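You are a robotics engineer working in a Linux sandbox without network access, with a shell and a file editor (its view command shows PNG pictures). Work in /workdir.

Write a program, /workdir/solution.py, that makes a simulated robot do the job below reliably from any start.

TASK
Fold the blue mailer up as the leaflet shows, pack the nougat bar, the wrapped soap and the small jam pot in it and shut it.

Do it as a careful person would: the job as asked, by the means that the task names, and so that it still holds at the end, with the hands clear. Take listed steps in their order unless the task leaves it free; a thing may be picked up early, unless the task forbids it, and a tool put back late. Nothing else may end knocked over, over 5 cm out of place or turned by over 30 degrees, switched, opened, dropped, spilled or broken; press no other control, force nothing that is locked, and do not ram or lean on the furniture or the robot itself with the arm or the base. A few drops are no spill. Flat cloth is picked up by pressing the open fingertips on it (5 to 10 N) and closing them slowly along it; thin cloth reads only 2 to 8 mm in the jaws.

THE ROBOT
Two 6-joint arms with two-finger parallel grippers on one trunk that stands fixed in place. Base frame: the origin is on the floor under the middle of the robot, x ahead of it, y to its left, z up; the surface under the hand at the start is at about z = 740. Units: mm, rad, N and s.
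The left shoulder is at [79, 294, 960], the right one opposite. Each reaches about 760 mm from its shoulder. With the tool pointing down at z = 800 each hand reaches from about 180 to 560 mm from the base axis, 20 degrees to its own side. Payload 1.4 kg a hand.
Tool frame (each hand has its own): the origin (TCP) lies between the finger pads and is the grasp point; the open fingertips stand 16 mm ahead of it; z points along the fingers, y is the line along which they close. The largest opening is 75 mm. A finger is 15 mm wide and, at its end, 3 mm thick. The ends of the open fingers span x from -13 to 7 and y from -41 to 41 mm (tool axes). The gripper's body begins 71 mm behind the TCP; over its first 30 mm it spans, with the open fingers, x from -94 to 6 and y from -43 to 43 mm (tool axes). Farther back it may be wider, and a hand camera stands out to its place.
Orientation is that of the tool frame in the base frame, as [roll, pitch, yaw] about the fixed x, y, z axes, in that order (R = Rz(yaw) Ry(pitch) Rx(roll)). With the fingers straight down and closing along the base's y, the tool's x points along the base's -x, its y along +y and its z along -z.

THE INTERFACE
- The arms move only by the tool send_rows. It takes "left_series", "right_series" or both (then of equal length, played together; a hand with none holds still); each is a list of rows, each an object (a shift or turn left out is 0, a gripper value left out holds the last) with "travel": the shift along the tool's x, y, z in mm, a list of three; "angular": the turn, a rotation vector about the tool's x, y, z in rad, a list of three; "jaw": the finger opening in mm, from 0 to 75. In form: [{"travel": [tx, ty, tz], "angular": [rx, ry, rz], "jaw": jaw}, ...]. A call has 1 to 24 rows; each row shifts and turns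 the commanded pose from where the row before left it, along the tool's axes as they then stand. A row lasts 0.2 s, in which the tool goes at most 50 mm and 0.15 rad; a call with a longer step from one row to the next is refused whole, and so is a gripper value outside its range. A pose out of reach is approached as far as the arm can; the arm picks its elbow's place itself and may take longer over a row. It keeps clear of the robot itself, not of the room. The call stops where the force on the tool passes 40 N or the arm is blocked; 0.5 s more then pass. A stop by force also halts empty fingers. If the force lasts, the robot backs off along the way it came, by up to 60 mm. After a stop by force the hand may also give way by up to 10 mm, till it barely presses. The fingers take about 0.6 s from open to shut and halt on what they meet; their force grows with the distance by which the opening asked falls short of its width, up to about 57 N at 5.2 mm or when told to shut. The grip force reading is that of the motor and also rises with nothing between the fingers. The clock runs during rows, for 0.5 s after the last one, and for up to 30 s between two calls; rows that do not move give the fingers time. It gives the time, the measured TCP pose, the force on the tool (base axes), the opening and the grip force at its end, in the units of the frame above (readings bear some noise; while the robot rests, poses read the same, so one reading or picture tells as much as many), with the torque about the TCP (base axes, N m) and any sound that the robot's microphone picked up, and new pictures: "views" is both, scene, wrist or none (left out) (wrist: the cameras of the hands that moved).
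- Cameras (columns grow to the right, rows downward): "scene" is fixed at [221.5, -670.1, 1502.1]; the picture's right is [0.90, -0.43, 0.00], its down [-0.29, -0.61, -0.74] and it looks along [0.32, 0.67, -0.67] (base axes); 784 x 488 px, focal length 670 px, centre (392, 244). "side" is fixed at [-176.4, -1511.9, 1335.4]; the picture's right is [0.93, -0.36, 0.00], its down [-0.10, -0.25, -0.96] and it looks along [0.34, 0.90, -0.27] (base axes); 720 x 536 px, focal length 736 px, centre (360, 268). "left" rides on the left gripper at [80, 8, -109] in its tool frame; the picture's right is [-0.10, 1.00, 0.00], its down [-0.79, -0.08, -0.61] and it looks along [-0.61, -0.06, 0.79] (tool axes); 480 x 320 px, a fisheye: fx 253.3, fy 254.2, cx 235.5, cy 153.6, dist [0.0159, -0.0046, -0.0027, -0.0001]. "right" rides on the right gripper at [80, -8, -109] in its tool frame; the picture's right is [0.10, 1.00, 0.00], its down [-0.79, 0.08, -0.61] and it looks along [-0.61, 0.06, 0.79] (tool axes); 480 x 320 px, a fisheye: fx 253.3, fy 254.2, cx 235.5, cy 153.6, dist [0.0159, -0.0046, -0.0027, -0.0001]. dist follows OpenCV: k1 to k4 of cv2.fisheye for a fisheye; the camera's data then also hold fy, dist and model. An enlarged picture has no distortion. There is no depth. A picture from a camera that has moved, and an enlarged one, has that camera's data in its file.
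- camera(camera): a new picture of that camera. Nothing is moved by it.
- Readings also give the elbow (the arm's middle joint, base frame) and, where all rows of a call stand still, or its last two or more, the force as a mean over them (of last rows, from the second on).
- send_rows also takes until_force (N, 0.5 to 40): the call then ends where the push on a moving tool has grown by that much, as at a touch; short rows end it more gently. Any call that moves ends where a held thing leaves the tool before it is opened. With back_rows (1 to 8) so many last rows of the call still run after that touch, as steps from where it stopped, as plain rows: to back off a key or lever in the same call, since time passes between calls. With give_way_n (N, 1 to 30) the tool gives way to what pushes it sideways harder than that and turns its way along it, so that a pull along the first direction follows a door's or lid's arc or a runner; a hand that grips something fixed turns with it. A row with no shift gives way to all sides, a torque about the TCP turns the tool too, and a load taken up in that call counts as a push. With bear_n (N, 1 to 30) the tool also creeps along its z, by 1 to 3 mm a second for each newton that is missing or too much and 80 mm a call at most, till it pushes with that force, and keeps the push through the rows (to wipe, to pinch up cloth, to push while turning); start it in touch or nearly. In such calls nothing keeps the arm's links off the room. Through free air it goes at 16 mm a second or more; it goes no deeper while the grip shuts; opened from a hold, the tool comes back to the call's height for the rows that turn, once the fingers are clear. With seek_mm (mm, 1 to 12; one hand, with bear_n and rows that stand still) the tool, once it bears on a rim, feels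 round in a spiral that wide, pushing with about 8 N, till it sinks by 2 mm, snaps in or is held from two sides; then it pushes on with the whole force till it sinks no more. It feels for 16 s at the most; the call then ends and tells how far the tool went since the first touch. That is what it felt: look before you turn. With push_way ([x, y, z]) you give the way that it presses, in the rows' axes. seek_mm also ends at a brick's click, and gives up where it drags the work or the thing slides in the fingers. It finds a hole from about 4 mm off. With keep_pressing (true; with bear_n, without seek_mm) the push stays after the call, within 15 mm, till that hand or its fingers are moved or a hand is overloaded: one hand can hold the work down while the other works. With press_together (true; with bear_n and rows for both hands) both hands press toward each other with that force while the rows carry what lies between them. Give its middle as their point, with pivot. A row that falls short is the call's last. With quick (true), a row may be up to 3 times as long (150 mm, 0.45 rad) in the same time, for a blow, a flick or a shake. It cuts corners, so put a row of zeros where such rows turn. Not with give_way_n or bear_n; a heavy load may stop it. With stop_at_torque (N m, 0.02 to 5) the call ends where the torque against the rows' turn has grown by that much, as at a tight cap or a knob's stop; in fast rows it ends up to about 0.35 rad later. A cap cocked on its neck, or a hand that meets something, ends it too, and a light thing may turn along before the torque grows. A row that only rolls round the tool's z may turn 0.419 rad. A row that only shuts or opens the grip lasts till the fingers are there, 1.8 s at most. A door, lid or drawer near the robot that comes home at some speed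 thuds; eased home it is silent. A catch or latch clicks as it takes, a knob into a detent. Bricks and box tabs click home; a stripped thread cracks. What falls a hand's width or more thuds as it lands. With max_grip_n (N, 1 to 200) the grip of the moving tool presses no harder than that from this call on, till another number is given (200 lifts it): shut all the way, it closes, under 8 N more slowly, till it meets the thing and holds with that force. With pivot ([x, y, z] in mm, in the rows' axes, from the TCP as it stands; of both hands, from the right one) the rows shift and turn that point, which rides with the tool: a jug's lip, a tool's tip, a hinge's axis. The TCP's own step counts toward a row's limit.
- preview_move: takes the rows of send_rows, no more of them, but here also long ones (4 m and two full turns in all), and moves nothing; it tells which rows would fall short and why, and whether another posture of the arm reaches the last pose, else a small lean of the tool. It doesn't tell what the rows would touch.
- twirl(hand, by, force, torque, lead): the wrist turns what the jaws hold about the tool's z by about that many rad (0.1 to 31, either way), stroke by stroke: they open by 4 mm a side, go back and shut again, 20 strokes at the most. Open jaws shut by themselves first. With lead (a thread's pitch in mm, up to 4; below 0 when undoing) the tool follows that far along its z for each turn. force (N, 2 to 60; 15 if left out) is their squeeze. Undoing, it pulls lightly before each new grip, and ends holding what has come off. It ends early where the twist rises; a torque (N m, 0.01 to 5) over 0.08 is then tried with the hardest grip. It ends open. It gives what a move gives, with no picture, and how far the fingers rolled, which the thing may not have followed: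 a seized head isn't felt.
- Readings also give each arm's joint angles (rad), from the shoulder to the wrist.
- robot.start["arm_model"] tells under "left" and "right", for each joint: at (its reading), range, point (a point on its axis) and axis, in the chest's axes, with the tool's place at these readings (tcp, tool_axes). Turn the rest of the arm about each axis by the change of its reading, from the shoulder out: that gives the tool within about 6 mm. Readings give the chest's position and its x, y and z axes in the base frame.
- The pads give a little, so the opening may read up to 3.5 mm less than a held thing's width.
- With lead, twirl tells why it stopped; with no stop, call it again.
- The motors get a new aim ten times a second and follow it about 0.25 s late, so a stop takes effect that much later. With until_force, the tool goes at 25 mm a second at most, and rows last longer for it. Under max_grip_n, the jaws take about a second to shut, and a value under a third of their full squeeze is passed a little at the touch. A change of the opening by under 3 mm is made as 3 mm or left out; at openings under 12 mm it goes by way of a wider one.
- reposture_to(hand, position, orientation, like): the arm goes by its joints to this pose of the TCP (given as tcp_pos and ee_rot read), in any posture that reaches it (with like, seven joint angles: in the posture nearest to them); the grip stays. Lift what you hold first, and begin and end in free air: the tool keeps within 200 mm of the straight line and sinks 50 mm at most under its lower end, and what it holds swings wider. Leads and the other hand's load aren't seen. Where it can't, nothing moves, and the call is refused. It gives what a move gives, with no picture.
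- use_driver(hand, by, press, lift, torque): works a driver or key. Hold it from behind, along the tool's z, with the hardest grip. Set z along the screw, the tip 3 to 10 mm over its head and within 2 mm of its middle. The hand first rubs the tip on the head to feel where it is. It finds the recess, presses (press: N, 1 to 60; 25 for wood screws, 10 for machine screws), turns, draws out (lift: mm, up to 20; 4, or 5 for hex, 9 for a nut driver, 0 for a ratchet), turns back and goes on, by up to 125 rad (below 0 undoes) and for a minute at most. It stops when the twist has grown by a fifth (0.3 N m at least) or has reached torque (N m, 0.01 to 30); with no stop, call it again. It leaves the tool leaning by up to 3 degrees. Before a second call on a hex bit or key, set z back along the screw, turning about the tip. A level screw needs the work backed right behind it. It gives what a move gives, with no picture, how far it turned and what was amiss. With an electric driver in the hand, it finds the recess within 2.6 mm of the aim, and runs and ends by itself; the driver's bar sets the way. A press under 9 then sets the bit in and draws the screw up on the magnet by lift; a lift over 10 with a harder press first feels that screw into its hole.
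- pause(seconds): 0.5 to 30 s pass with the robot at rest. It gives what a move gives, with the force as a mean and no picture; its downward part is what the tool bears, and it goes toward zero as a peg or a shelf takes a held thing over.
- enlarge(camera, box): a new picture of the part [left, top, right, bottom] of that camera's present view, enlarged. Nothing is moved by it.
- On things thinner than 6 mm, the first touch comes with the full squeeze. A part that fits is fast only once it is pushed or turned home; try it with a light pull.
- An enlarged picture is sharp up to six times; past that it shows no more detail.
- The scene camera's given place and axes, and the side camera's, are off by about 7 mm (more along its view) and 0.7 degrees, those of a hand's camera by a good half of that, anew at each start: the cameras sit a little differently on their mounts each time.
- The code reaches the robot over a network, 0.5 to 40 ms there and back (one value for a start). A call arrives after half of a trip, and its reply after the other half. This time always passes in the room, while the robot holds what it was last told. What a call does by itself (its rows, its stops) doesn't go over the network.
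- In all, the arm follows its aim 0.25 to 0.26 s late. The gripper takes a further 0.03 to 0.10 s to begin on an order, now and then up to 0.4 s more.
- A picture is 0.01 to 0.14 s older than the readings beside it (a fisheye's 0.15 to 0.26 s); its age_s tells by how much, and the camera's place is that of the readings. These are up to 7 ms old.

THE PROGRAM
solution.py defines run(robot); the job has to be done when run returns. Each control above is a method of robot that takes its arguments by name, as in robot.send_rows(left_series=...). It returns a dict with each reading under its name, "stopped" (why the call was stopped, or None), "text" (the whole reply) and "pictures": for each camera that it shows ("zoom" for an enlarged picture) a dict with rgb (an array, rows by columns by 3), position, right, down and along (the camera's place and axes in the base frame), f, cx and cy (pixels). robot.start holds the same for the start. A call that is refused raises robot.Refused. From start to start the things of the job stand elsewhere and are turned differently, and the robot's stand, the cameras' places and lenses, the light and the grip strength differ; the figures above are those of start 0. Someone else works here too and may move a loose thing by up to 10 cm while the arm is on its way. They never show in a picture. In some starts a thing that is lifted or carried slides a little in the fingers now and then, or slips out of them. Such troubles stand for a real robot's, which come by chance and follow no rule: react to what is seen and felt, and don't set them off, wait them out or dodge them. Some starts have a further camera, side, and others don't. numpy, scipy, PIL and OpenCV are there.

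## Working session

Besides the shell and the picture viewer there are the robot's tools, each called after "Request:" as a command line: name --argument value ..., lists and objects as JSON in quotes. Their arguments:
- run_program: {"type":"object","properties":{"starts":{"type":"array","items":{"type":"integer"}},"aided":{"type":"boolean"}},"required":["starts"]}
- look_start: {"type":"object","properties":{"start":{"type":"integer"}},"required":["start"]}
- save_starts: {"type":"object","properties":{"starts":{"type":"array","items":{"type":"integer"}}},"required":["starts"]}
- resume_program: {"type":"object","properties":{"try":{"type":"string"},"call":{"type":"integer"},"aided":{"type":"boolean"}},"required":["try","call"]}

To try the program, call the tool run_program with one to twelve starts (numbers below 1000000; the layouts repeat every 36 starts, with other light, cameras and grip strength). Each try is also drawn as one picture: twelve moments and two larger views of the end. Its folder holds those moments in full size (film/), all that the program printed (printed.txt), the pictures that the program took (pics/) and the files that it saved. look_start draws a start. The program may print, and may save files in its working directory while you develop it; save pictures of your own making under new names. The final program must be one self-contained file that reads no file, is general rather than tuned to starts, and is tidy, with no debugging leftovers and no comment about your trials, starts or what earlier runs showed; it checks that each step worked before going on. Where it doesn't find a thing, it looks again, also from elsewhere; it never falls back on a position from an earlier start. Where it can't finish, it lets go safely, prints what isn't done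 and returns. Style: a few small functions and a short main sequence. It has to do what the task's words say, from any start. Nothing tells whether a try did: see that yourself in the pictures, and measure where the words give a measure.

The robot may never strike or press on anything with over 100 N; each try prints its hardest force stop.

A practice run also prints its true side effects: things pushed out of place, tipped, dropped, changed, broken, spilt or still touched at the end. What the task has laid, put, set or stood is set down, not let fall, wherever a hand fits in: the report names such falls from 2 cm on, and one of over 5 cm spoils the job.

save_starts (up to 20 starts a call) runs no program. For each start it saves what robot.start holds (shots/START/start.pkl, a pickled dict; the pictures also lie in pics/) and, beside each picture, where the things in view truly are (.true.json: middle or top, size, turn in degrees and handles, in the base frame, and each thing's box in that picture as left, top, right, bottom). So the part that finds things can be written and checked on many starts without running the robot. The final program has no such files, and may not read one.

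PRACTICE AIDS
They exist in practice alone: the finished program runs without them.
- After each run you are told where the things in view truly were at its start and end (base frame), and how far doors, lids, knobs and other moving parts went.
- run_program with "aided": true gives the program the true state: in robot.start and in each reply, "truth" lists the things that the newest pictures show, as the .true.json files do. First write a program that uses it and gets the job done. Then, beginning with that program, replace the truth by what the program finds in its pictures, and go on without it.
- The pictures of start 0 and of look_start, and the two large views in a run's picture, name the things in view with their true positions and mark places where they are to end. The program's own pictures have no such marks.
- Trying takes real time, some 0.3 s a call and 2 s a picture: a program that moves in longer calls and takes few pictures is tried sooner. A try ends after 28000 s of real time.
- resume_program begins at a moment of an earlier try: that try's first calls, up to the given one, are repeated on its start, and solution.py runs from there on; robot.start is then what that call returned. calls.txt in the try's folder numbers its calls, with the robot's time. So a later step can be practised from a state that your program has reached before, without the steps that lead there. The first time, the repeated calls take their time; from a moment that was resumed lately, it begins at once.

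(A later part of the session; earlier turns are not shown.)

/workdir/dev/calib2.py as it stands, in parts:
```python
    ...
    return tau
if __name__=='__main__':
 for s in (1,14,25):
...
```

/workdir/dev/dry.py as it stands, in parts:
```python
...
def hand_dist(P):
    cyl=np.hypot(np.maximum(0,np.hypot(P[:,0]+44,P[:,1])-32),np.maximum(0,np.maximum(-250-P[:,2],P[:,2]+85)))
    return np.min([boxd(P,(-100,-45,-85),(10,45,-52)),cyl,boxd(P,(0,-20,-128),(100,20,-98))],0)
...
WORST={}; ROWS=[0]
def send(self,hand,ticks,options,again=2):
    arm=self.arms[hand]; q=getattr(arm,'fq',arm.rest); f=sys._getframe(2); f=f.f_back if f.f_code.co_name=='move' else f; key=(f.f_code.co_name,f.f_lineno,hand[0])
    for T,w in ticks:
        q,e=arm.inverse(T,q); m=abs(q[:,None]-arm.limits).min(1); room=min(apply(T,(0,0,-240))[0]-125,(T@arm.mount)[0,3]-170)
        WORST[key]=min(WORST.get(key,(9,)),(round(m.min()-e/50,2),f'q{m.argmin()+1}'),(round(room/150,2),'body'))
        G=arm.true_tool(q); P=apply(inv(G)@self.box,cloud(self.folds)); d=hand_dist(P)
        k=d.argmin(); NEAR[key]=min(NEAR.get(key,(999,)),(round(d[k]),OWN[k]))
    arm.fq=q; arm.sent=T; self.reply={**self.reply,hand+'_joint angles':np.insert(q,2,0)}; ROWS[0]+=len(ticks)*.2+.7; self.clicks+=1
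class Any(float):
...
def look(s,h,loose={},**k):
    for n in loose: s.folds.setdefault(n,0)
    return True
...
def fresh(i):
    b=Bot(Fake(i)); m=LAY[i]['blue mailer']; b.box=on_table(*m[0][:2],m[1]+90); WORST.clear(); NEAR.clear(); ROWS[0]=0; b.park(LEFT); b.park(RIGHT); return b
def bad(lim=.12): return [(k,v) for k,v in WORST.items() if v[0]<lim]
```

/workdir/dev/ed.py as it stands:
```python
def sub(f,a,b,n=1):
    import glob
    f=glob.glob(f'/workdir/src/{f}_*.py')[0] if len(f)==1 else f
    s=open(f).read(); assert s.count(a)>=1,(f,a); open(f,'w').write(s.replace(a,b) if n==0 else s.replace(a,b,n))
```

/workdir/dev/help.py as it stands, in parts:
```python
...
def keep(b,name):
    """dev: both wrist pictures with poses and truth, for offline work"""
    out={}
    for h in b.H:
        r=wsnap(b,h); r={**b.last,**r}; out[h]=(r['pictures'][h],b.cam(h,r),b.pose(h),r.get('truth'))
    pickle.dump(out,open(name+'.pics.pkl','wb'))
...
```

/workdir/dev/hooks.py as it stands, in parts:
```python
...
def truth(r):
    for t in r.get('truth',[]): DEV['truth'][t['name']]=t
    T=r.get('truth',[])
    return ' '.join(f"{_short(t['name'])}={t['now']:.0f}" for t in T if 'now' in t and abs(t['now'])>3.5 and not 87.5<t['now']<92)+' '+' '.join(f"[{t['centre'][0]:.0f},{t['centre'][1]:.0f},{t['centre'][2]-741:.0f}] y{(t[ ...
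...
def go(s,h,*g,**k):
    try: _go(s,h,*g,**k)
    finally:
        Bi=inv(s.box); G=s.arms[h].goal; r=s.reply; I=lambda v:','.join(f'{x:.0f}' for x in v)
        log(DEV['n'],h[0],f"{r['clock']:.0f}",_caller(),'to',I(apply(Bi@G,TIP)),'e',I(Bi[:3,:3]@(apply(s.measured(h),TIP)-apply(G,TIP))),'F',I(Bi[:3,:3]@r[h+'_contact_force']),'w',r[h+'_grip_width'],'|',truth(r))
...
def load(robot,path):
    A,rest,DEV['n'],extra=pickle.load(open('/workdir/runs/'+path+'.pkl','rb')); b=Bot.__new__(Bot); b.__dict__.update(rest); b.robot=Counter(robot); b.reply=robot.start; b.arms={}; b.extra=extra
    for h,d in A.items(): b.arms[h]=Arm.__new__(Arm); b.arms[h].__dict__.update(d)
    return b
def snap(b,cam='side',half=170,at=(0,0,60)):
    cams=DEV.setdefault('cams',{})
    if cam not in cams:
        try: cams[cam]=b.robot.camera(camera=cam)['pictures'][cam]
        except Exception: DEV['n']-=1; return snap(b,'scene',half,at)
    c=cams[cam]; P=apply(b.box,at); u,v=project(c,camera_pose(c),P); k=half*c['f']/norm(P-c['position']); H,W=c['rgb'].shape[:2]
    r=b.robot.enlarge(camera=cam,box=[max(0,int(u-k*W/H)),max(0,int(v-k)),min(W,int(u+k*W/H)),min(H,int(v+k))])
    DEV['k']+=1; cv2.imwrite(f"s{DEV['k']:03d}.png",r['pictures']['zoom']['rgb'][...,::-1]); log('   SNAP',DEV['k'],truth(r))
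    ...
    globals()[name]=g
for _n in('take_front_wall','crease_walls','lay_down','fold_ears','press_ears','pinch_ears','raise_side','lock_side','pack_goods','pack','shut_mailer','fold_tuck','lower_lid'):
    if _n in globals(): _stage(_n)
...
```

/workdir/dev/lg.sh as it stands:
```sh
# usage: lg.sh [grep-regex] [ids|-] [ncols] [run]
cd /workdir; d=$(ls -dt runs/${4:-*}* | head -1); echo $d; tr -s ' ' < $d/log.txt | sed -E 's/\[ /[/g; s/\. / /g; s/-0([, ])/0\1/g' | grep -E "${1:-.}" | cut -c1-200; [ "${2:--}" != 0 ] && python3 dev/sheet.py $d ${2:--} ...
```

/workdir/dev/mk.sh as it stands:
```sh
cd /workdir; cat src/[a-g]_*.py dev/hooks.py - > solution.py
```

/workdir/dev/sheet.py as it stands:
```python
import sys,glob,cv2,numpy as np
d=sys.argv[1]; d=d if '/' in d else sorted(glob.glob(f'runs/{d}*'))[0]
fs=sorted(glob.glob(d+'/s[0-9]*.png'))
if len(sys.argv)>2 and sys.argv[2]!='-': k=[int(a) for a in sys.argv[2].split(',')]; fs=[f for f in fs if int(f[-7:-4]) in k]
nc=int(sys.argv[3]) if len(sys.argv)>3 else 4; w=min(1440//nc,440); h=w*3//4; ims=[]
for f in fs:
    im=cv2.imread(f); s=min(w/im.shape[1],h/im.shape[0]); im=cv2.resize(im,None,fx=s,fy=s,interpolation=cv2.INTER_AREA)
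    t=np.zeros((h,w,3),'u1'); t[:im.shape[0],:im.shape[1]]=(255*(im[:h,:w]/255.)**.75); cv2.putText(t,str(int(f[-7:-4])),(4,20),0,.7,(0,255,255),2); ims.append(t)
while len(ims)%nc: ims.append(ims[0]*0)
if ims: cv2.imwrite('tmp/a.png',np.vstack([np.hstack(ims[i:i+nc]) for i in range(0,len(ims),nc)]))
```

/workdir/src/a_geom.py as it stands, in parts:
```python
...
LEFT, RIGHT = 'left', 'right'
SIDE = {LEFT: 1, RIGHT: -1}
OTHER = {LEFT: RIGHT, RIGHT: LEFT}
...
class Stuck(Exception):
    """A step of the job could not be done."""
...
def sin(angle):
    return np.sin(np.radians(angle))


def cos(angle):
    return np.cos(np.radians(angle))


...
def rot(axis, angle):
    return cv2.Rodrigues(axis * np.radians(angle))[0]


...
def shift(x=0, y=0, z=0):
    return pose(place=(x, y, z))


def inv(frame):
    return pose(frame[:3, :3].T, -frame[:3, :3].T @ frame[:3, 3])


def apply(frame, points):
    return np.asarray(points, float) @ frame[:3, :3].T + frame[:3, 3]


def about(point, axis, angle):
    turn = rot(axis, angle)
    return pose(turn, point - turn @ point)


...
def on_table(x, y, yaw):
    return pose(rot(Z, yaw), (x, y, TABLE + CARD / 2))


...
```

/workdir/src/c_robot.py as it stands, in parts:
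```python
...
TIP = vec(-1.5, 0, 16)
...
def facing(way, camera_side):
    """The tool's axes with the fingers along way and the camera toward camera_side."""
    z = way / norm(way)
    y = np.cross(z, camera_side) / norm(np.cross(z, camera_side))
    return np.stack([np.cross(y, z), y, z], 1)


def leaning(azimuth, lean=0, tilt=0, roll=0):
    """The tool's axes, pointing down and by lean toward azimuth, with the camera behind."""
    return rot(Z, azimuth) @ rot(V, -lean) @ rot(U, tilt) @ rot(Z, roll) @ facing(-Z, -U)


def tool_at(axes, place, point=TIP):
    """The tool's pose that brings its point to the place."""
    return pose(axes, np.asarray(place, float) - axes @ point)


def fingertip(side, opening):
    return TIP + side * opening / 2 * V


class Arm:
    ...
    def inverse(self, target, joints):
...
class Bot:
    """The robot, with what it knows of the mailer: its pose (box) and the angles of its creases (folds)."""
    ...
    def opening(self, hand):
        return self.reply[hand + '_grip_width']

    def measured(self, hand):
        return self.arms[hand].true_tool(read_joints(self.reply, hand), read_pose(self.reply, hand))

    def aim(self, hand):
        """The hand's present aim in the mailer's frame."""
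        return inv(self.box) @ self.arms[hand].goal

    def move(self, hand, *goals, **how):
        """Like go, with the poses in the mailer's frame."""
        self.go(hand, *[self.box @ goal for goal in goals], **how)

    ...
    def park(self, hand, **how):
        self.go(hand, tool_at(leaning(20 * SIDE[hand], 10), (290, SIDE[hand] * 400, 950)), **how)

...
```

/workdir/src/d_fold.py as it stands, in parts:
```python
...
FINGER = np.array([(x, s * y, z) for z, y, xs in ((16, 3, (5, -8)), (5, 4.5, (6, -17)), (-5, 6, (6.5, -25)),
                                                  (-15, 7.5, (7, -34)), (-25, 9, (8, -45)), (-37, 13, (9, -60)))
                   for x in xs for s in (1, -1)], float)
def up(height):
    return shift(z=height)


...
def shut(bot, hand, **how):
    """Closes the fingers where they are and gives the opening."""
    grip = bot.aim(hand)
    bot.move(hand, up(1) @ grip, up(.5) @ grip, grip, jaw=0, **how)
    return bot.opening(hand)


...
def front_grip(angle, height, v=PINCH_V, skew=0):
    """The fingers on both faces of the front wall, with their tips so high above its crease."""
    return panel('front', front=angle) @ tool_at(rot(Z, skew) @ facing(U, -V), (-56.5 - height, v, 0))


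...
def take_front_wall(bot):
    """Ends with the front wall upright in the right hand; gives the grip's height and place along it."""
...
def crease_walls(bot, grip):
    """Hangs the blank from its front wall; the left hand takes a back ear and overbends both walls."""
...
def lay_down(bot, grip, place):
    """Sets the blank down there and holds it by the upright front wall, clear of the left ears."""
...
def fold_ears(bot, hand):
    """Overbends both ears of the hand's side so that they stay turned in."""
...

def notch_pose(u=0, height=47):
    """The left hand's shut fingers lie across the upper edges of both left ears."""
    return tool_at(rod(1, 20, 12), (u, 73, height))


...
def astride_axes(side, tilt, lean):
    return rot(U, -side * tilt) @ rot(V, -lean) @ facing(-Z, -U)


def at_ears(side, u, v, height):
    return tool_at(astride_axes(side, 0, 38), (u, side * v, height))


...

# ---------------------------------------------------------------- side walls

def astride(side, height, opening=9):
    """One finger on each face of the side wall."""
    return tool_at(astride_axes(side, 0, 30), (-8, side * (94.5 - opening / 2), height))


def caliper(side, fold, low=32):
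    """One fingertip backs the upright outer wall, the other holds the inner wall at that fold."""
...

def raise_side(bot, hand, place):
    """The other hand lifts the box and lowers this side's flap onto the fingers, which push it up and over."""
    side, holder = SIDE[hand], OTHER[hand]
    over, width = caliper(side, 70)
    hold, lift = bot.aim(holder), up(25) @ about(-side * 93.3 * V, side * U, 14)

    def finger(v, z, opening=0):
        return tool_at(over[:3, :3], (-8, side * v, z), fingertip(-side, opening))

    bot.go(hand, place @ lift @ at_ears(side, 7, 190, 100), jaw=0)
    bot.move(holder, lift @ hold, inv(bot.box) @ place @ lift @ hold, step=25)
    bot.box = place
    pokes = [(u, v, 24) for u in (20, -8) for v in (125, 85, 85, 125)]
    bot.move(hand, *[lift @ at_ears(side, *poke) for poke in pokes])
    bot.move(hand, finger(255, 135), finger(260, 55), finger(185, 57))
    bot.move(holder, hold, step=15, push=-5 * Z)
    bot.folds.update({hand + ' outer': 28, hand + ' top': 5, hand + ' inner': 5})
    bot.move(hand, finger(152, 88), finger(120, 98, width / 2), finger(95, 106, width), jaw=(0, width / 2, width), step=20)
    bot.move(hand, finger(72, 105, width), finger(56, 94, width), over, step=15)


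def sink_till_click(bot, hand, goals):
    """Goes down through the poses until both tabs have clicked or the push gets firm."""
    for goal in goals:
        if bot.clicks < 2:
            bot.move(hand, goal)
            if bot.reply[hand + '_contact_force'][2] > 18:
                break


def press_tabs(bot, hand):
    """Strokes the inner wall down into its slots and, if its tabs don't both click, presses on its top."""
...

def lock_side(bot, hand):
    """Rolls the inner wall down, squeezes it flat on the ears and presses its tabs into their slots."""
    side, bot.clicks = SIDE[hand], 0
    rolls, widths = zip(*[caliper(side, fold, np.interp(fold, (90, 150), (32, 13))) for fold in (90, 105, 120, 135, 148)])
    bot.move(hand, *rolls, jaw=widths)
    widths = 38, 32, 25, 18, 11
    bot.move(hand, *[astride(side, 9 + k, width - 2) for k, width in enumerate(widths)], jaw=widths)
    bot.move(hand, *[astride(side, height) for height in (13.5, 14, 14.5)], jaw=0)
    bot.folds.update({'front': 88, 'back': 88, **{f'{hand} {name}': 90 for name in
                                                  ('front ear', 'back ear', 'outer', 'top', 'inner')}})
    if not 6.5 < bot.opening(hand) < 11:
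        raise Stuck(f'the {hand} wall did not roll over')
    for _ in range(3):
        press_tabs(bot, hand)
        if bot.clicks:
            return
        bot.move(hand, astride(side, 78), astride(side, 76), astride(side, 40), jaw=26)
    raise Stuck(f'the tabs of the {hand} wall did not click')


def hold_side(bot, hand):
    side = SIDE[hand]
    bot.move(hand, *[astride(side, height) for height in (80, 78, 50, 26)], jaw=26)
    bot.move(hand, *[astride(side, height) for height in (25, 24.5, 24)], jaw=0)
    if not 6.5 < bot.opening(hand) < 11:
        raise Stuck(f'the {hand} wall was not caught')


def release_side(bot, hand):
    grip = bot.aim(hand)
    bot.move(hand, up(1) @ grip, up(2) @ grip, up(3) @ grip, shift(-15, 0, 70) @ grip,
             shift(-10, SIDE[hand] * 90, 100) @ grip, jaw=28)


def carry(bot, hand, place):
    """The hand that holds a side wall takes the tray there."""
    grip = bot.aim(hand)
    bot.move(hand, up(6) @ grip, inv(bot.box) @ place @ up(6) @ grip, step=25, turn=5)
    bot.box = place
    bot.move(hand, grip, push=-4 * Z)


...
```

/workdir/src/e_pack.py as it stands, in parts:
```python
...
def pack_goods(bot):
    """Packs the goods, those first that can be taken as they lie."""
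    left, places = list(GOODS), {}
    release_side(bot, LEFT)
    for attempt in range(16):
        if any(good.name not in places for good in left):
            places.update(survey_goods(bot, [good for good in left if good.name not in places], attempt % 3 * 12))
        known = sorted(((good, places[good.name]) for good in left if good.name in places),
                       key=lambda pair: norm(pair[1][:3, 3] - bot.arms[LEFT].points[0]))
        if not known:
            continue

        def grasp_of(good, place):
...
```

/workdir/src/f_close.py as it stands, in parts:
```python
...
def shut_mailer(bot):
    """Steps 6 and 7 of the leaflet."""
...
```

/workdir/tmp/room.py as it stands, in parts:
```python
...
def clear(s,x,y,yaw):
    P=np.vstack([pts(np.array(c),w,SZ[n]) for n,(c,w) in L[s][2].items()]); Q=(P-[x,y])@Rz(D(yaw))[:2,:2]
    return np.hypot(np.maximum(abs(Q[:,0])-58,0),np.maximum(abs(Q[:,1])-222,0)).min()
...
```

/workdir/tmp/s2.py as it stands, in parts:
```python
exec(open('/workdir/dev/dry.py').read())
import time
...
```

```bash
cd /workdir; for s in 9 21 35; do sh dev/lg.sh '' 0 4 063_start$s | sed -n '/SAVED pinch_ears/,/FAIL/p' | grep -v "SAVED\|TEXT\|lock_side\|press_tabs\|sink" | sed -E 's/(raise_side|pinch_ears|lock_side) to//' | cut -c1-130 | sed -n '3,$p' | grep -v 'to -23,-90\|,25[0-9],19\|,185,57'; echo; done; sh dev/lg.sh '' 0 4 063_start14 | sed -n '/SAVED press_ears/,/SAVED pinch_ears/p' | sed -E 's/(press_ears|fold_ears) to//' | cut -c1-130
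```

```text
 LOOK 12 r pinch_ears n=75/220 d [1 0 3 -1 -2 0.] box 394,-284,-12.2 f=87.3(?) b=91.3(?) l=1.0(?) rfe=87.5(90.8) rbe=88.0(88.4) | 
167 l 258  -2,82,55 e 1,3,-6 F 4,-1,-1 w 0.0 | lfe=73 lbe=79 [400,-280,0] y-12 t0
 LOOK 13 r pinch_ears n=79/220 d [0 0 0 0 -1 0.] box 393,-285,-12.2 f=85.6(?) b=91.1(?) l=1.0(?) rfe=88.8(90.8) rbe=88.9(88.4) | 4
170 l 260  -5,83,56 e 1,3,-6 F 3,-1,-1 w 0.0 | lfe=73 lbe=79 [400,-280,0] y-12 t0
 LOOK 14 r pinch_ears n=81/219 d [0 0 0 0 -1 0.] box 394,-285,-12.3 f=84.0(?) b=90.6(?) l=1.0(?) rfe=89.5(90.8) rbe=90.0(88.4) | 4
173 l 262  -7,83,56 e 2,3,-5 F 4,-2,0 w 0.0 | lfe=72 lbe=79 [400,-280,0] y-12 t0
 LOOK 15 r pinch_ears n=81/222 d [0 0 0 0 0 0.] box 394,-286,-12.4 f=82.4(?) b=90.1(?) l=1.0(?) rfe=89.7(90.8) rbe=90.8(88.4) | 40
176 l 264  -10,84,56 e 3,3,-5 F 3,0,1 w 0.0 | lfe=72 lbe=79 [400,-280,0] y-12 t0
 LOOK 16 r pinch_ears n=84/225 d [0 0 0 0 0 -0.] box 394,-286,-12.4 f=81.4(?) b=89.6(?) l=1.0(?) rfe=90.0(90.8) rbe=91.3(88.4) | 4
179 l 266  -12,84,56 e 3,3,-4 F 4,-1,0 w 0.0 | lfe=72 lbe=79 [399,-280,0] y-12 t0
 LOOK 17 r pinch_ears n=112/244 d [0 1 0 0 0 0.] box 394,-287,-12.5 f=80.1(?) b=79.2(?) l=-4.4(?) rfe=89.7(90.8) rbe=90.7(88.4) | 
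182 r 272  -20,-90,66 e 0,1,1 F -4,-1,2 w 44.1 | lfe=72 lbe=79 fw=81 [399,-280,0] y-12 t0
183 r 273  10,-90,16 e 0,1,1 F -3,1,4 w 44.1 | lfe=73 lbe=79 bw=75 [399,-280,0] y-12 t0
184 r 275  10,-90,13 e 1,2,2 F -5,1,7 w 2.0 | lfe=72 lbe=79 bw=75 [400,-281,0] y-11 t0
185 l 276  -33,164,130 e 0,1,-1 F 4,-2,-3 w 0.0 | bw=75 fw=58 lfe=72 [401,-281,1] y-12 t0
187 r 282  -43,14,37 e -3,0,-1 F 1,0,2 w 2.0 | rbe=55 bw=66 fw=58 lfe=72 lbe=79 [448,-180,22] y-58 t4
188 l 285  -8,113,101 e 0,1,0 F 6,-4,-1 w 0.0 | rbe=55 fw=58 lfe=72 bw=66 [447,-180,22] y-58 t4
190 r 289  10,-90,13 e 4,6,2 F 0,-3,6 w 2.0 | rbe=74 lfe=72 bw=76 [429,-170,1] y-42 t0
191 l 291  -8,119,80 e -1,1,1 F -3,0,1 w 69.9 | rbe=75 lfe=72 fw=57 bw=76 lbe=79 [429,-170,1] y-42 t0
192 l 292  -8,71,58 e 2,2,2 F -4,2,2 w 69.9 | rbe=78 lfe=133 fw=51 lbe=79 bw=76 [421,-170,0] y-38 t0
FAIL Stuck('the left wall did not roll over')

 LOOK 12 r pinch_ears n=122/240 d [0 0 0 1 0 -0.] box 403,-284,-14.2 f=87.2(87.1) b=86.7(?) l=-0.9(?) rfe=87.4(90.1) rbe=86.8(88.7
170 r 261  -20,-90,66 e -1,-1,-1 F -4,0,2 w 43.8 | lfe=79 lbe=83 fw=87 [406,-283,0] y-14 t0
171 r 262  10,-90,16 e -1,-1,0 F -3,0,2 w 43.8 | lfe=79 lbe=83 fw=87 [406,-283,0] y-14 t0
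172 r 263  10,-90,13 e 2,0,1 F 0,0,3 w 2.1 | lfe=79 lbe=83 bw=86 [407,-284,1] y-13 t0
173 l 265  -20,160,129 e 2,0,0 F 5,-1,-5 w 0.0 | bw=87 fw=87 lfe=79 [407,-283,0] y-13 t0
175 r 271  -37,12,38 e -2,1,0 F 1,-1,-1 w 2.1 | rbe=84 row=4 bw=74 fw=60 [412,-171,33] y-30 t16
176 l 273  -8,113,101 e 0,1,-1 F 7,-5,-1 w 0.0 | rbe=82 lfe=60 row=4 [417,-171,32] y-33 t16
178 r 277  10,-90,13 e 4,1,2 F -6,-2,14 w 2.1 | rbe=77 rfe=84 lfe=68 bw=86 low=4 [435,-175,0] y-39 t0
179 l 279  -8,119,80 e 0,-1,0 F -5,2,1 w 69.8 | rbe=77 lfe=68 rfe=84 low=4 bw=86 fw=54 [435,-175,0] y-39 t0
180 l 281  -8,71,58 e 2,1,2 F -3,1,3 w 69.9 | rbe=79 lfe=128 rfe=84 fw=54 low=4 bw=86 [431,-175,1] y-37 t0
FAIL Stuck('the left wall did not roll over')

 LOOK 10 r pinch_ears n=64/220 d [1 0 1 -1 -1 0.] box 386,-286,-15.5 f=87.9(88.1) b=91.3(?) l=-0.0(?) rfe=87.7(90.6) rbe=88.4(88.3
153 l 235  -2,83,56 e -1,2,-8 F 2,-1,-1 w 0.0 | lfe=72 lbe=78 fw=87 [391,-284,0] y-15 t0
 LOOK 11 r pinch_ears n=73/221 d [0 0 0 0 0 0.] box 385,-286,-15.4 f=86.7(86.9) b=91.0(?) l=0.0(?) rfe=88.8(90.6) rbe=89.5(88.3) |
156 l 237  -4,83,57 e -1,2,-7 F 4,-1,-1 w 0.0 | lfe=72 lbe=78 fw=85 [391,-284,0] y-15 t0
 LOOK 12 r pinch_ears n=75/221 d [0 0 0 0 0 0.] box 385,-287,-15.4 f=85.1(85.0) b=90.5(?) l=0.0(?) rfe=89.7(90.6) rbe=90.5(88.3) |
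159 l 239  -6,83,58 e -1,3,-7 F 4,-1,-1 w 0.0 | lfe=72 lbe=78 fw=83 [391,-284,0] y-15 t0
 LOOK 13 r pinch_ears n=78/232 d [0 0 0 0 0 0.] box 386,-287,-15.5 f=83.0(83.1) b=89.3(?) l=-0.2(?) rfe=90.3(90.6) rbe=91.5(88.3) 
162 l 241  -8,84,58 e 0,2,-6 F 4,0,-1 w 0.0 | lfe=72 lbe=78 fw=82 [391,-284,0] y-15 t0
 LOOK 14 r pinch_ears n=107/246 d [0 1 -1 1 0 0.] box 386,-287,-15.7 f=81.7(82.2) b=80.0(?) l=-4.9(?) rfe=89.6(90.6) rbe=90.1(88.3
165 l 243  -8,84,55 e 0,2,-5 F -3,2,5 w 0.0 | lfe=73 lbe=78 fw=83 [391,-284,0] y-15 t0
 LOOK 15 r pinch_ears n=129/244 d [-1 -1 0 0 0 0.] box 386,-287,-15.5 f=82.7(82.9) b=78.0(?) l=-3.5(?) rfe=88.6(90.6) rbe=87.7(88.
168 r 249  -19,-90,66 e 1,1,1 F -1,-1,3 w 44.4 | lfe=73 lbe=78 fw=83 [391,-284,0] y-15 t0
169 r 250  10,-90,16 e 2,1,0 F -2,1,3 w 44.4 | lfe=73 lbe=78 bw=76 [391,-284,0] y-15 t0
170 r 252  10,-90,13 e 2,1,1 F -5,0,8 w 2.0 | lfe=73 lbe=78 bw=76 [392,-284,0] y-15 t0
171 l 253  -27,163,130 e 0,0,-2 F 5,-2,-4 w 0.0 | bw=77 fw=59 lfe=73 [393,-285,1] y-15 t0
172 l 257  3,261,192 e -1,0,0 F -4,3,-2 w 0.0 | bw=77 fw=59 lbe=78 lfe=73 [394,-285,1] y-16 t0
173 r 259  -36,14,38 e -3,-1,-2 F 0,-1,-1 w 2.0 | rbe=34 bw=67 fw=59 lfe=73 [476,-206,12] y-79 t4
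174 l 261  -8,113,101 e 1,0,-1 F 5,-4,0 w 0.0 | rbe=34 fw=59 bw=67 lfe=73 [476,-206,12] y-79 t4
176 r 266  10,-90,13 e 13,7,7 F -1,-4,6 w 2.0 | rbe=50 bw=80 fw=59 lfe=73 [484,-198,5] y-69 t3
177 l 267  -8,119,80 e -1,-2,1 F 0,1,2 w 69.2 | rbe=50 fw=59 bw=80 lfe=73 [484,-198,5] y-69 t3
178 l 269  -8,71,58 e -2,0,1 F -2,0,1 w 69.2 | rbe=50 fw=59 bw=80 lfe=73 lbe=78 [484,-198,5] y-69 t3
FAIL Stuck('the left wall did not roll over')

SAVED press_ears at call 129
130 l 191  38,73,96 e -1,0,0 F -7,5,4 w 0.0 | lfe=87 bw=57 [397,-286,0] y-12 t0
131 l 192  38,73,63 e -7,0,-3 F -3,2,9 w 0.0 | lbe=95 lfe=87 bw=62 [397,-286,0] y-12 t0
132 l 194  0,73,47 e 0,1,-2 F 5,-1,4 w 0.0 | lfe=80 [397,-286,0] y-12 t0
133 l 195  0,73,48 e -3,4,-10 F 4,-1,18 w 0.0 | lfe=79 lbe=87 [397,-286,0] y-12 t0
134 r 196  -61,-51,32 e 1,-1,0 F 0,0,1 w 40.6 | lfe=78 lbe=87 [397,-286,1] y-12 t0
135 r 197  -61,-132,118 e -2,0,0 F -4,3,0 w 40.6 | lfe=78 lbe=87 [397,-286,1] y-12 t0
SAVED fold_ears_right at call 135
136 r 198  -77,-149,125 e -1,1,0 F 0,-2,1 w 0.0 | lfe=78 lbe=87 [397,-286,1] y-12 t0
 LOOK 8 r fold_ears n=158/251 d [-2 0 -2 2 -2 -0.] box 399,-287,-11.6 b=88.8(90.0) l=1.8(0.1) | 397,-286,1] y-11 t0
139 r 200  -77,-109,35 e 0,0,2 F -2,-1,2 w 0.0 | lfe=78 lbe=86 [397,-286,1] y-11 t0
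140 r 203  -29,-69,35 e 3,-5,2 F 4,-2,-1 w 0.0 | rfe=152 lfe=74 lbe=84 [401,-289,1] y-9 t0
141 r 205  -46,-63,35 e -7,-3,-1 F 5,-1,3 w 0.0 | rfe=172 lfe=70 lbe=77 [390,-290,0] y-15 t0
142 r 206  -12,-115,105 e -1,-5,0 F 0,0,-2 w 0.0 | lfe=69 lbe=76 bw=92 [390,-290,1] y-15 t0
143 r 211  48,-212,120 e -2,-1,1 F 0,-1,0 w 0.0 | lfe=69 lbe=76 fw=92 bw=92 [390,-291,1] y-15 t1
 LOOK 9 r fold_ears n=91/116 d [-1 0 -12 -6 -7 0.] box 393,-292,-15.1 b=91.6(92.4) l=0.4(-1.1) rfe=87.0(?) | 390,-291,2] y-15 t1
146 r 214  72,-124,30 e 2,0,-1 F 5,-3,-2 w 0.0 | lfe=69 lbe=76 [390,-291,2] y-15 t1
147 r 217  51,-52,30 e -4,0,0 F -3,0,-1 w 0.0 | rbe=172 lfe=69 lbe=76 bw=92 [389,-291,2] y-15 t1
148 r 218  28,-65,99 e -1,-3,1 F 0,1,-3 w 0.0 | lfe=69 lbe=76 bw=92 [389,-291,2] y-15 t1
SAVED pinch_ears at call 148
```

```bash
cd /workdir
sh dev/lg.sh '' 0 4 063_start0 | sed -n '/SAVED pinch_ears/,/SAVED raise_side_left/p' | cut -c1-150
sh dev/mk.sh <<'E'
def walls(b):
    r=b.robot.camera(camera='scene'); T={t['name']:t.get('now') for t in r['truth']}
    return T.get('blue mailer front wall'),T.get('blue mailer back wall')
def run(robot):
    global log
    b=load(robot,'063_start0/pinch_ears'); keep=log
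    b.move(RIGHT, shift(-60, -90, 20) @ b.aim(RIGHT), tool_at(leaning(0, 25), (-45, -185, 120)),
             tool_at(leaning(90), (-45, -185, 120)), tool_at(leaning(90), (-5, -140, 95)))
    b.move(LEFT, up(6) @ b.aim(LEFT), push=-3 * Z)
    loose={'front': 3, 'back': 3, 'lid': 3, 'right front ear': 5, 'right back ear': 5}
    b.look(RIGHT,loose,slack=3)
    grip = at_ears(-1, 8, 89.9, 11)
    b.move(RIGHT, tool_at(leaning(90), (-60, -150, 110)), shift(-52, -40, 100) @ grip, shift(-40, 0, 80) @ grip, shift(-30, 0, 53) @ grip, jaw=44)
    b.look(RIGHT,loose,slack=3)
    b.move(RIGHT, up(3) @ grip, step=15); b.look(RIGHT,loose,slack=3)
    rod=b.aim(LEFT); log=lambda *a:0
    for lean,z,us in (38,12,(2,6,10,14,18)),(48,12,(22,18,14,10,6)),(20,12,(0,4,8,12)),(38,24,(12,8,4,0)):
        for u in us:
            g=tool_at(astride_axes(-1,0,lean),(u,-89.9,z)); b.move(RIGHT,up(2)@g,jaw=16); b.move(RIGHT,up(2)@g,up(1)@g,g,jaw=0)
            p=apply(inv(b.box)@b.measured(RIGHT),TIP); w=b.opening(RIGHT); w0=truth(b.reply)
            b.move(LEFT,up(9)@rod,up(9)@rod,push=-3*Z); w1=walls(b)
            if (lean,u) in((38,10),(48,14)): snap(b,'side',70,(0,-90,35)); keep('snap')
            b.move(LEFT,rod,step=4,push=-3*Z); b.move(RIGHT,up(1)@g,up(2)@g,up(2)@g,jaw=16)
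            b.move(LEFT,up(-4)@rod,push=-8*Z); b.move(LEFT,rod,push=-3*Z)
            keep('TRY',lean,z,u,p,w,w1,'|',w0,'|',truth(b.reply))
E
```

```text
SAVED pinch_ears at call 149
151 r 230 pinch_ears to -5,-140,95 e -4,0,-5 F -4,-1,0 w 0.0 | lfe=73 lbe=77 [378,-284,2] y-16 t1
152 l 231 pinch_ears to -5,79,54 e 0,1,-6 F 0,-1,-1 w 0.0 | lfe=75 lbe=78 [378,-285,0] y-16 t0
 LOOK 10 r pinch_ears n=123/245 d [1 0 1 -2 -3 -0.] box 388,-286,-16.2 f=86.9(?) b=86.7(?) l=0.3(?) rfe=86.2(90.3) rbe=85.9(88.2) | 378,-285,0] y-16 t
155 r 237 pinch_ears to -20,-90,66 e -4,1,-3 F -1,0,3 w 43.9 | lfe=76 lbe=78 fw=83 [378,-285,0] y-16 t0
156 r 238 pinch_ears to 10,-90,16 e -4,2,-4 F -2,0,3 w 43.9 | lfe=76 lbe=78 fw=83 bw=83 [378,-285,0] y-16 t0
157 r 239 pinch_ears to 10,-90,13 e -1,0,-1 F 3,2,0 w 2.2 | lfe=76 lbe=78 fw=83 [379,-285,0] y-15 t0
158 l 241 pinch_ears to -23,163,129 e 1,0,-3 F 4,-2,-4 w 0.0 | fw=83 bw=83 lfe=76 [379,-285,1] y-15 t0
SAVED raise_side_left at call 158
```

Request:
resume_program --try "063_start0" --call 149 --aided true

```text
start 0: the program ran to its end; ended at 373 s after 158 calls; force stops 0; side effects: none; picture: runs/064_start0/film.png
truly, at the start (base frame, mm): blue mailer middle [346.0, -114.0, 741.0], turned -109.0 degrees; nougat bar middle [480.0, 195.0, 748.0], turned 162.0 degrees; blue mailer inside top [350.0, -116.0, 743.0], turned -109.0 degrees; wrapped soap middle [369.0, 214.0, 750.0], turned 94.0 degrees; small jam pot middle [298.0, 192.0, 755.0], turned 128.0 degrees; blue mailer front wall middle [264.0, -86.0, 741.0], turned to 0.0 degrees (shut 90.0, open 0.0); blue mailer left front ear middle [302.0, 22.0, 741.0], turned to -0.0 degrees (shut 90.0, open 0.0); blue mailer right front ear middle [228.0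, -195.0, 741.0], turned to -0.0 degrees (shut 90.0, open 0.0); blue mailer back wall middle [429.0, -143.0, 741.0], turned to -0.0 degrees (shut 90.0, open 0.0); blue mailer left outer wall middle [386.0, 3.0, 741.0], turned to -0.0 degrees (shut 90.0, open 0.0); blue mailer right outer wall middle [306.0, -232.0, 741.0], turned to -0.0 degrees (shut 90.0, open 0.0); blue mailer left wall top middle [397.0, 35.0, 741.0], turned to 0.0 degrees (shut 90.0, open 0.0); blue mailer right wall top middle [295.0, -264.0, 741.0], turned to 0.0 degrees (shut 90.0, open 0.0); blue mailer left back ear middle [464.0, -34.0, 741.0], turned to 0.0 degrees (shut 90.0, open 0.0); blue mailer right back ear middle [390.0, -251.0, 741.0], turned to 0.0 degrees (shut 90.0, open 0.0); blue mailer left inner wall middle [408.0, 66.0, 741.0], turned to 0.0 degrees (shut 90.0, open 0.0)
truly, at the end (base frame, mm): blue mailer middle [378.0, -286.0, 742.0], turned -104.0 degrees; nougat bar middle [480.0, 195.0, 748.0], turned 162.0 degrees; blue mailer inside top [382.0, -287.0, 743.0], turned -104.0 degrees; wrapped soap middle [369.0, 214.0, 750.0], turned 94.0 degrees; small jam pot middle [298.0, 192.0, 755.0], turned 128.0 degrees; blue mailer right front ear middle [304.0, -359.0, 780.0], turned to 90.3 degrees (shut 90.0, open 0.0); blue mailer left outer wall middle [409.0, -165.0, 742.0], turned to -0.0 degrees (shut 90.0, open 0.0); blue mailer left front ear middle [349.0, -176.0, 779.0], turned to 69.3 degrees (shut 90.0, open 0.0); blue mailer left back ear middle [443.0, -204.0, 777.0], turned to 77.1 degrees (shut 90.0, open 0.0); blue mailer right outer wall middle [347.0, -406.0, 742.0], turned to 0.2 degrees (shut 90.0, open 0.0); blue mailer right back ear middle [396.0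, -384.0, 777.0], turned to 88.2 degrees (shut 90.0, open 0.0); blue mailer left wall top middle [417.0, -133.0, 742.0], turned to 0.1 degrees (shut 90.0, open 0.0); blue mailer right wall top middle [339.0, -438.0, 742.0], turned to -0.0 degrees (shut 90.0, open 0.0); blue mailer left inner wall middle [425.0, -100.0, 742.0], turned to -0.1 degrees (shut 90.0, open 0.0); blue mailer front wall middle [306.0, -267.0, 766.0], turned to 53.9 degrees (shut 90.0, open 0.0); blue mailer right inner wall middle [331.0, -471.0, 742.0], turned to -0.0 degrees (shut 90.0, open 0.0)
truly, parts that move: blue mailer front wall turns from 90 (shut) to 0 (open) degrees: 0 at the start, 0 to 138.3 on the way, 53.9 at the end; blue mailer left front ear turns from 90 (shut) to 0 (open) degrees: -0 at the start, -2.7 to 166.8 on the way, 69.3 at the end; blue mailer right front ear turns from 90 (shut) to 0 (open) degrees: -0 at the start, -2.8 to 172 on the way, 90.3 at the end; blue mailer back wall turns from 90 (shut) to 0 (open) degrees: -0 at the start, -0 to 91 on the way, 72.4 at the end; blue mailer left outer wall turns from 90 (shut) to 0 (open) degrees: -0 at the start, -6.5 to 1.1 on the way, -0 at the end; blue mailer right outer wall turns from 90 (shut) to 0 (open) degrees: -0 at the start, -1.2 to 0.5 on the way, 0.2 at the end; blue mailer left wall top turns from 90 (shut) to 0 (open) degrees: 0 at the start, -1.5 to 0.1 on the way, 0.1 at the end; blue mailer right wall top turns from 90 (shut) to 0 (open) degrees: 0 at the start, 0 to 0 on the way, -0 at the end
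```

```bash
cd /workdir; sh dev/lg.sh 'TRY|LOOK' - 3 | sed -E 's/(lfe|lbe|rfe|rbe)=[0-9]+ //g' | cut -c1-150
```

```text
runs/064_start0
 LOOK 1 r run n=121/245 d [1 0 1 -2 -3 -0.] box 388,-286,-16.2 f=87.0(?) b=85.6(?) l=-0.1(?) rfe=86.4(90.3) rbe=86.1(88.2) | 378,-285,0] y-16 t0
 LOOK 2 r run n=184/292 d [0 0 0 -2 0 -0.] box 386,-286,-16.2 f=85.8(86.7) b=84.4(?) l=0.1(?) rfe=86.4(90.3) rbe=86.1(88.2) | 378,-285,0] y-16 t0
 LOOK 3 r run n=137/211 d [0 0 1 0 -1 -0.] box 386,-287,-15.8 f=84.9(86.6) b=84.2(?) l=-0.0(?) rfe=86.4(90.3) rbe=86.1(88.2) | 378,-285,0] y-16 t0
TRY 38 12 2 [-1.9 -89.7 9.4] 1.8 (86.6, None) | fw=86 [378,-285,0] y-16 t0 | fw=87 [375,-283,0] y-16 t0
TRY 38 12 6 [5.3 -88.4 10.7] 2.2 (86.9, None) | fw=87 [376,-284,0] y-15 t0 | fw=87 [376,-284,0] y-15 t0
TRY 38 12 10 [8 -88.2 10.7] 2.2 (87.1, None) | fw=87 [376,-284,0] y-15 t0 | fw=87 [375,-283,0] y-15 t0
TRY 38 12 14 [13.7 -88.4 10.8] 2.2 (None, 75.5) | [376,-284,0] y-15 t0 | bw=75 [377,-284,0] y-15 t0
TRY 38 12 18 [16.6 -88.8 11.3] 2.2 (None, 75.7) | bw=76 [381,-285,1] y-17 t0 | bw=75 [378,-286,0] y-15 t0
TRY 48 12 22 [27.1 -88.2 17 ] 2.2 (None, 75.1) | bw=75 [379,-287,1] y-16 t0 | bw=74 [375,-288,0] y-15 t0
TRY 48 12 18 [23.1 -88.9 16.7] 2.2 (None, 73.8) | bw=74 [375,-287,1] y-15 t0 | bw=73 [375,-287,0] y-15 t0
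TRY 48 12 14 [19.5 -88.6 16.9] 2.2 (None, 73.4) | bw=73 [375,-287,1] y-15 t0 | bw=73 [376,-287,0] y-15 t0
TRY 48 12 10 [17.7 -89.3 18.4] 2.2 (None, 72.9) | bw=73 [377,-287,1] y-15 t0 | bw=73 [376,-287,0] y-15 t0
TRY 48 12 6 [11.2 -89.1 17.9] 2.2 (None, 72.6) | bw=73 [377,-286,1] y-15 t0 | bw=72 [377,-287,0] y-15 t0
TRY 20 12 0 [-1.8 -88.4 10.7] 0.0 (49.9, None) | fw=50 [377,-286,0] y-15 t0 | fw=50 [377,-286,0] y-15 t0
TRY 20 12 4 [1.3 -89.1 11.5] 1.1 (49.9, None) | fw=50 [378,-285,1] y-16 t0 | bw=72 [378,-285,0] y-16 t0
TRY 20 12 8 [7 -88.4 11.4] 1.8 (None, 72.2) | bw=72 [380,-285,1] y-17 t0 | bw=72 [379,-285,0] y-16 t0
TRY 20 12 12 [9.7 -88.1 11 ] 2.2 (None, 72.4) | bw=72 [380,-285,1] y-16 t0 | bw=72 [379,-285,0] y-15 t0
TRY 38 24 12 [11 -88.1 23.1] 1.8 (None, 72.7) | bw=73 [381,-285,1] y-16 t0 | bw=72 [379,-287,0] y-15 t0
TRY 38 24 8 [7.5 -88.8 21.9] 0.0 (53.5, None) | fw=54 [379,-286,0] y-15 t0 | fw=53 [379,-286,0] y-15 t0
TRY 38 24 4 [1.7 -87.8 22.2] 0.7 (53.6, None) | fw=53 [378,-286,1] y-14 t0 | fw=54 [378,-286,0] y-14 t0
TRY 38 24 0 [-3.3 -88.8 22 ] 1.4 (53.8, None) | fw=54 [378,-286,1] y-14 t0 | fw=54 [378,-286,1] y-14 t0
```

View /workdir/tmp/a.png

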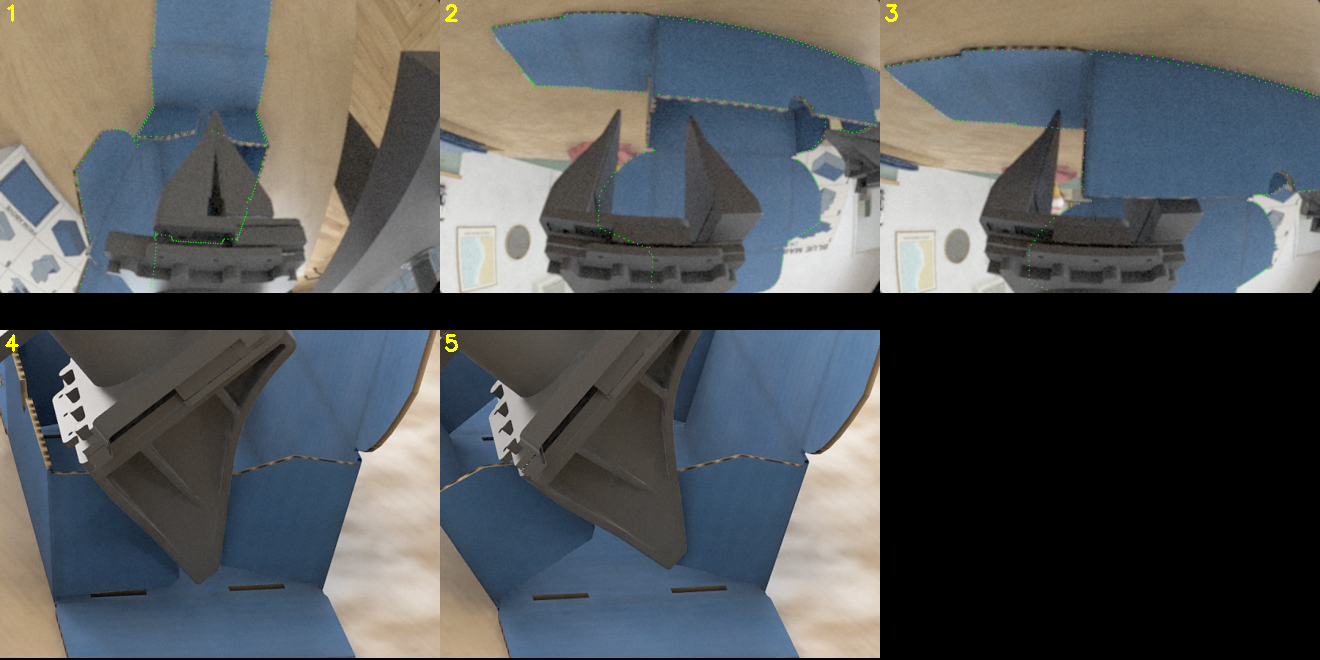

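```bash
cd /workdir
mkdir -p old; cp -r src old/src063; cat > tmp/e.py <<'E'
exec(open('dev/ed.py').read())
s=open('src/d_fold.py').read()
a=s.index('def notch_pose'); b=s.index('# ---------------------------------------------------------------- side walls')
s=s[:a]+'''def stroke_back_wall(bot):
    """A stroke along the top of the left back ear pulls the back wall up; it springs back only a little."""
    start, *stroke = [tool_at(rod(1, 20, 12), (u, 73, z)) for u, z in ((38, 63), (30, 61), (20, 57), (12, 53))]
    bot.move(LEFT, shift(0, 10, 43) @ start, up(33) @ start)
    bot.move(LEFT, start, step=12, push=-6 * Z)
    bot.move(LEFT, *stroke, step=6, push=-8 * Z)
    bot.move(LEFT, up(15) @ stroke[-1], up(45) @ stroke[-1], shift(-20, 80, 75) @ stroke[-1])
    bot.folds['back'] = 76


def astride_axes(side, tilt, lean):
    return rot(U, -side * tilt) @ rot(V, -lean) @ facing(-Z, -U)


def at_ears(side, u, v, height):
    return tool_at(astride_axes(side, 0, 38), (u, side * v, height))


def right_back_wall(bot):
    """Takes the right back ear and turns the back wall upright, against the hold of the left double wall."""
    def grip(angle):
        return about(56.5 * U, V, 90 - angle) @ at_ears(-1, 24, 89.9, 26)

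    for _ in range(4):
        bot.move(RIGHT, shift(-45, -15, 60) @ grip(88), jaw=30)
        bot.look(RIGHT, {'front': 3, 'back': 8, 'lid': 3, 'right back ear': 4}, slack=3)
        angle = bot.folds['back']
        if 84 < angle < 90:
            bot.move(RIGHT, shift(-45, -90, 70) @ grip(88))
            return
        bot.move(RIGHT, shift(-15, 0, 45) @ grip(angle), grip(angle), step=20)
        shut(bot, RIGHT)
        bot.go(LEFT, jaw=0, max_grip_n=25)
        bot.move(RIGHT, grip(89), grip(89), turn=2.5)
        bot.go(LEFT, jaw=0, max_grip_n=200)
        bot.folds['back'] = 87
        bot.move(RIGHT, grip(88), grip(88), shift(-15, 0, 45) @ grip(88), jaw=30)
    raise Stuck('the back wall would not stay upright')


'''+s[b:]
a=s.index('def raise_side'); b=s.index('def sink_till_click')
s=s[:a]+'''def raise_side(bot, hand, lift):
    """The other hand lifts this side of the box and lowers its flap onto the fingers, which push it up and over."""
    side, holder = SIDE[hand], OTHER[hand]
    (over, width), hold = caliper(side, 70), bot.aim(holder)

    def finger(v, z, opening=0):
        return tool_at(over[:3, :3], (-8, side * v, z), fingertip(-side, opening))

    pokes = [(7, 190, 100)] + [(u, v, 24) for u in (20, -8) for v in (125, 85, 85, 125)]
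    bot.move(hand, *[at_ears(side, *poke) for poke in pokes], jaw=0)
    bot.move(hand, finger(255, 135))
    bot.move(holder, lift @ hold, step=15)
    bot.move(hand, finger(260, 55), finger(185, 57))
    bot.move(holder, hold, step=15, push=-8 * Z)
    bot.folds.update({hand + ' outer': 28, hand + ' top': 5, hand + ' inner': 5})
    bot.move(hand, finger(152, 88), finger(120, 98, width / 2), finger(95, 106, width), jaw=(0, width / 2, width), step=20)
    bot.move(hand, finger(72, 105, width), finger(56, 94, width), over, step=15)
    rolls, widths = zip(*[caliper(side, fold, np.interp(fold, (90, 150), (32, 13))) for fold in (90, 105, 120, 135, 148)])
    bot.move(hand, *rolls, jaw=widths)
    bot.folds.update({f'{hand} {name}': 90 for name in ('front ear', 'back ear', 'outer', 'top', 'inner')})


def squeeze_side(bot, hand):
    """Squeezes the rolled inner wall flat on the ears, which clamps them."""
    side, widths = SIDE[hand], (38, 32, 25, 18, 11)
    bot.move(hand, *[astride(side, 9 + k, width - 2) for k, width in enumerate(widths)], jaw=widths, max_grip_n=200)
    bot.move(hand, *[astride(side, height) for height in (13.5, 14, 14.5)], jaw=0)
    if not 6.5 < bot.opening(hand) < 11:
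        raise Stuck(f'the {hand} wall did not roll over')


'''+s[b:]
a=s.index('def lock_side'); b=s.index('def hold_side')
s=s[:a]+'''def lock_side(bot, hand):
    """Brings the tabs of the rolled inner wall into their slots."""
    side, bot.clicks = SIDE[hand], 0
    squeeze_side(bot, hand)
    for _ in range(3):
        press_tabs(bot, hand)
        if bot.clicks:
            return
        bot.move(hand, astride(side, 78), astride(side, 76), astride(side, 40), jaw=26)
    raise Stuck(f'the tabs of the {hand} wall did not click')


'''+s[b:]
a=s.index('def carry')
s=s[:a]+'''def carry(bot, hand, place, height=6):
    """The hand that holds the box takes it there."""
    grip = bot.aim(hand)
    bot.move(hand, up(height) @ grip, inv(bot.box) @ place @ up(height) @ grip, step=25, turn=5)
    bot.box = place
    bot.move(hand, grip, push=-6 * Z)


def fold_tray(bot):
    """Steps 2 to 5 of the leaflet. The left wall clamps the ears until the right one is locked."""
    x = 395 + np.clip(bot.box[0, 3] - 450, 0, 15)
    left_place, right_place = on_table(x - 10, -175, -25), on_table(x + 5, -175, -10)
    grip = take_front_wall(bot)
    crease_walls(bot, grip)
    lay_down(bot, grip, on_table(x, -280, -12))
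    fold_ears(bot, LEFT)
    stroke_back_wall(bot)
    carry(bot, RIGHT, left_place, 0)
    raise_side(bot, LEFT, about(-150 * V, U, 15))
    squeeze_side(bot, LEFT)
    release_front(bot)
    carry(bot, LEFT, right_place)
    fold_ears(bot, RIGHT)
    right_back_wall(bot)
    raise_side(bot, RIGHT, up(25) @ about(93.3 * V, -U, 14))
    lock_side(bot, RIGHT)
    hold_side(bot, RIGHT)
    lock_side(bot, LEFT)
    bot.move(LEFT, shift(-30, 120) @ astride(1, 160))
    carry(bot, RIGHT, on_table(x, -185, -40))
    release_side(bot, RIGHT)
    bot.park(RIGHT)
'''
s=s.replace('''def carry(bot''','''def release_front(bot):
    grip = bot.aim(RIGHT)
    bot.go(RIGHT, jaw=40)
    bot.move(RIGHT, grip @ up(-50), shift(0, -60, 40) @ grip @ up(-50))


def carry(bot''')
open('src/d_fold.py','w').write(s)
sub('e',"    release_side(bot, LEFT)\n","")
sub('dev/hooks.py',"'press_ears','pinch_ears','raise_side','lock_side'","'stroke_back_wall','right_back_wall','raise_side','lock_side'")
E
python3 tmp/e.py; cat > tmp/d7.py <<'E'
exec(open('/workdir/dev/dry.py').read())
HULL=np.array([(x,y,z) for x in np.linspace(-100,10,8) for y in np.linspace(-45,45,6) for z in(-52,-85)]+[(-44+32*cos(a),32*sin(a),z) for a in range(0,360,30) for z in range(-250,-85,20)]+[(x,y,z) for x in(20,60,100) for y in(-20,20) for z in(-98,-128)]+[(x,y+np.sign(y)*10,z) for x,y,z in FINGER])
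HH={}; _s=Bot.send
def send2(s,hand,ticks,o,again=2):
    f=sys._getframe(2); f=f.f_back if f.f_code.co_name=='move' else f; key=(f.f_code.co_name,f.f_lineno,hand[0])
    O=s.arms[OTHER[hand]].goal
    for T,w in ticks: HH[key]=min(HH.get(key,999),round(hand_dist(apply(inv(O)@T,HULL)).min()),round(hand_dist(apply(inv(T)@O,HULL)).min()))
    arm=s.arms[hand]; q=getattr(arm,'fq',arm.rest)
    for T,w in ticks:
        q,e=arm.inverse(T,q); m=abs(q[:,None]-arm.limits).min(1); room=min(apply(T,(0,0,-240))[0]-125,(T@arm.mount)[0,3]-170)
        WORST[key]=min(WORST.get(key,(9,)),(round(m.min()-e/50,2),f'q{m.argmin()+1}'),(round(room/150,2),'body'))
    arm.fq=q; arm.sent=T; s.reply={**s.reply,hand+'_joint angles':np.insert(q,2,0),hand+'_contact_force':[0,0,0]}; s.clicks+=1
Bot.send=send2
_l=Bot.look
def look2(s,h,loose={},**k):
    return _l(s,h,loose,**k)
def report():
    print(' '.join(f'{k[0]}:{k[1]}{k[2]}={v[0]}{v[1]}' for k,v in bad(.13))); print('HH',' '.join(f'{k[0]}:{k[1]}{k[2]}={v}' for k,v in HH.items() if v<30)); HH.clear()
if __name__=='__main__' and len(sys.argv)>1:
  for i in sys.argv[1:]:
    b=fresh(int(i)); take_front_wall=lambda b:(b.folds.update(front=87),b.move(RIGHT,front_grip(88,42)),(42,-25))[2]
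    fold_tray(b); shut_mailer(b); report()
E
python3 tmp/d7.py 1 21
```

```text
park:186l=0.09q4 park:186r=-0.03body lay_down:187r=0.06q3 lay_down:188r=0.11q3 release_side:378r=-0.06body squeeze_wing:24r=0.09q4
HH fold_ears:233l=25 fold_ears:234l=20 fold_ears:235l=25 fold_ears:241l=29 squeeze_side:328l=26 fold_ears:241r=7 fold_ears:242r=15 fold_tuck:54r=23 fold_tuck:57r=16 leave_wing:15l=20
park:186r=0.04body lay_down:187r=0.11q3 release_side:378r=0.03body squeeze_wing:24r=0.06q4
HH fold_ears:233l=25 fold_ears:234l=20 fold_ears:235l=25 fold_ears:241l=29 squeeze_side:328l=26 fold_ears:241r=7 fold_ears:242r=16 fold_tuck:54r=23 fold_tuck:57r=16 leave_wing:15l=20
```

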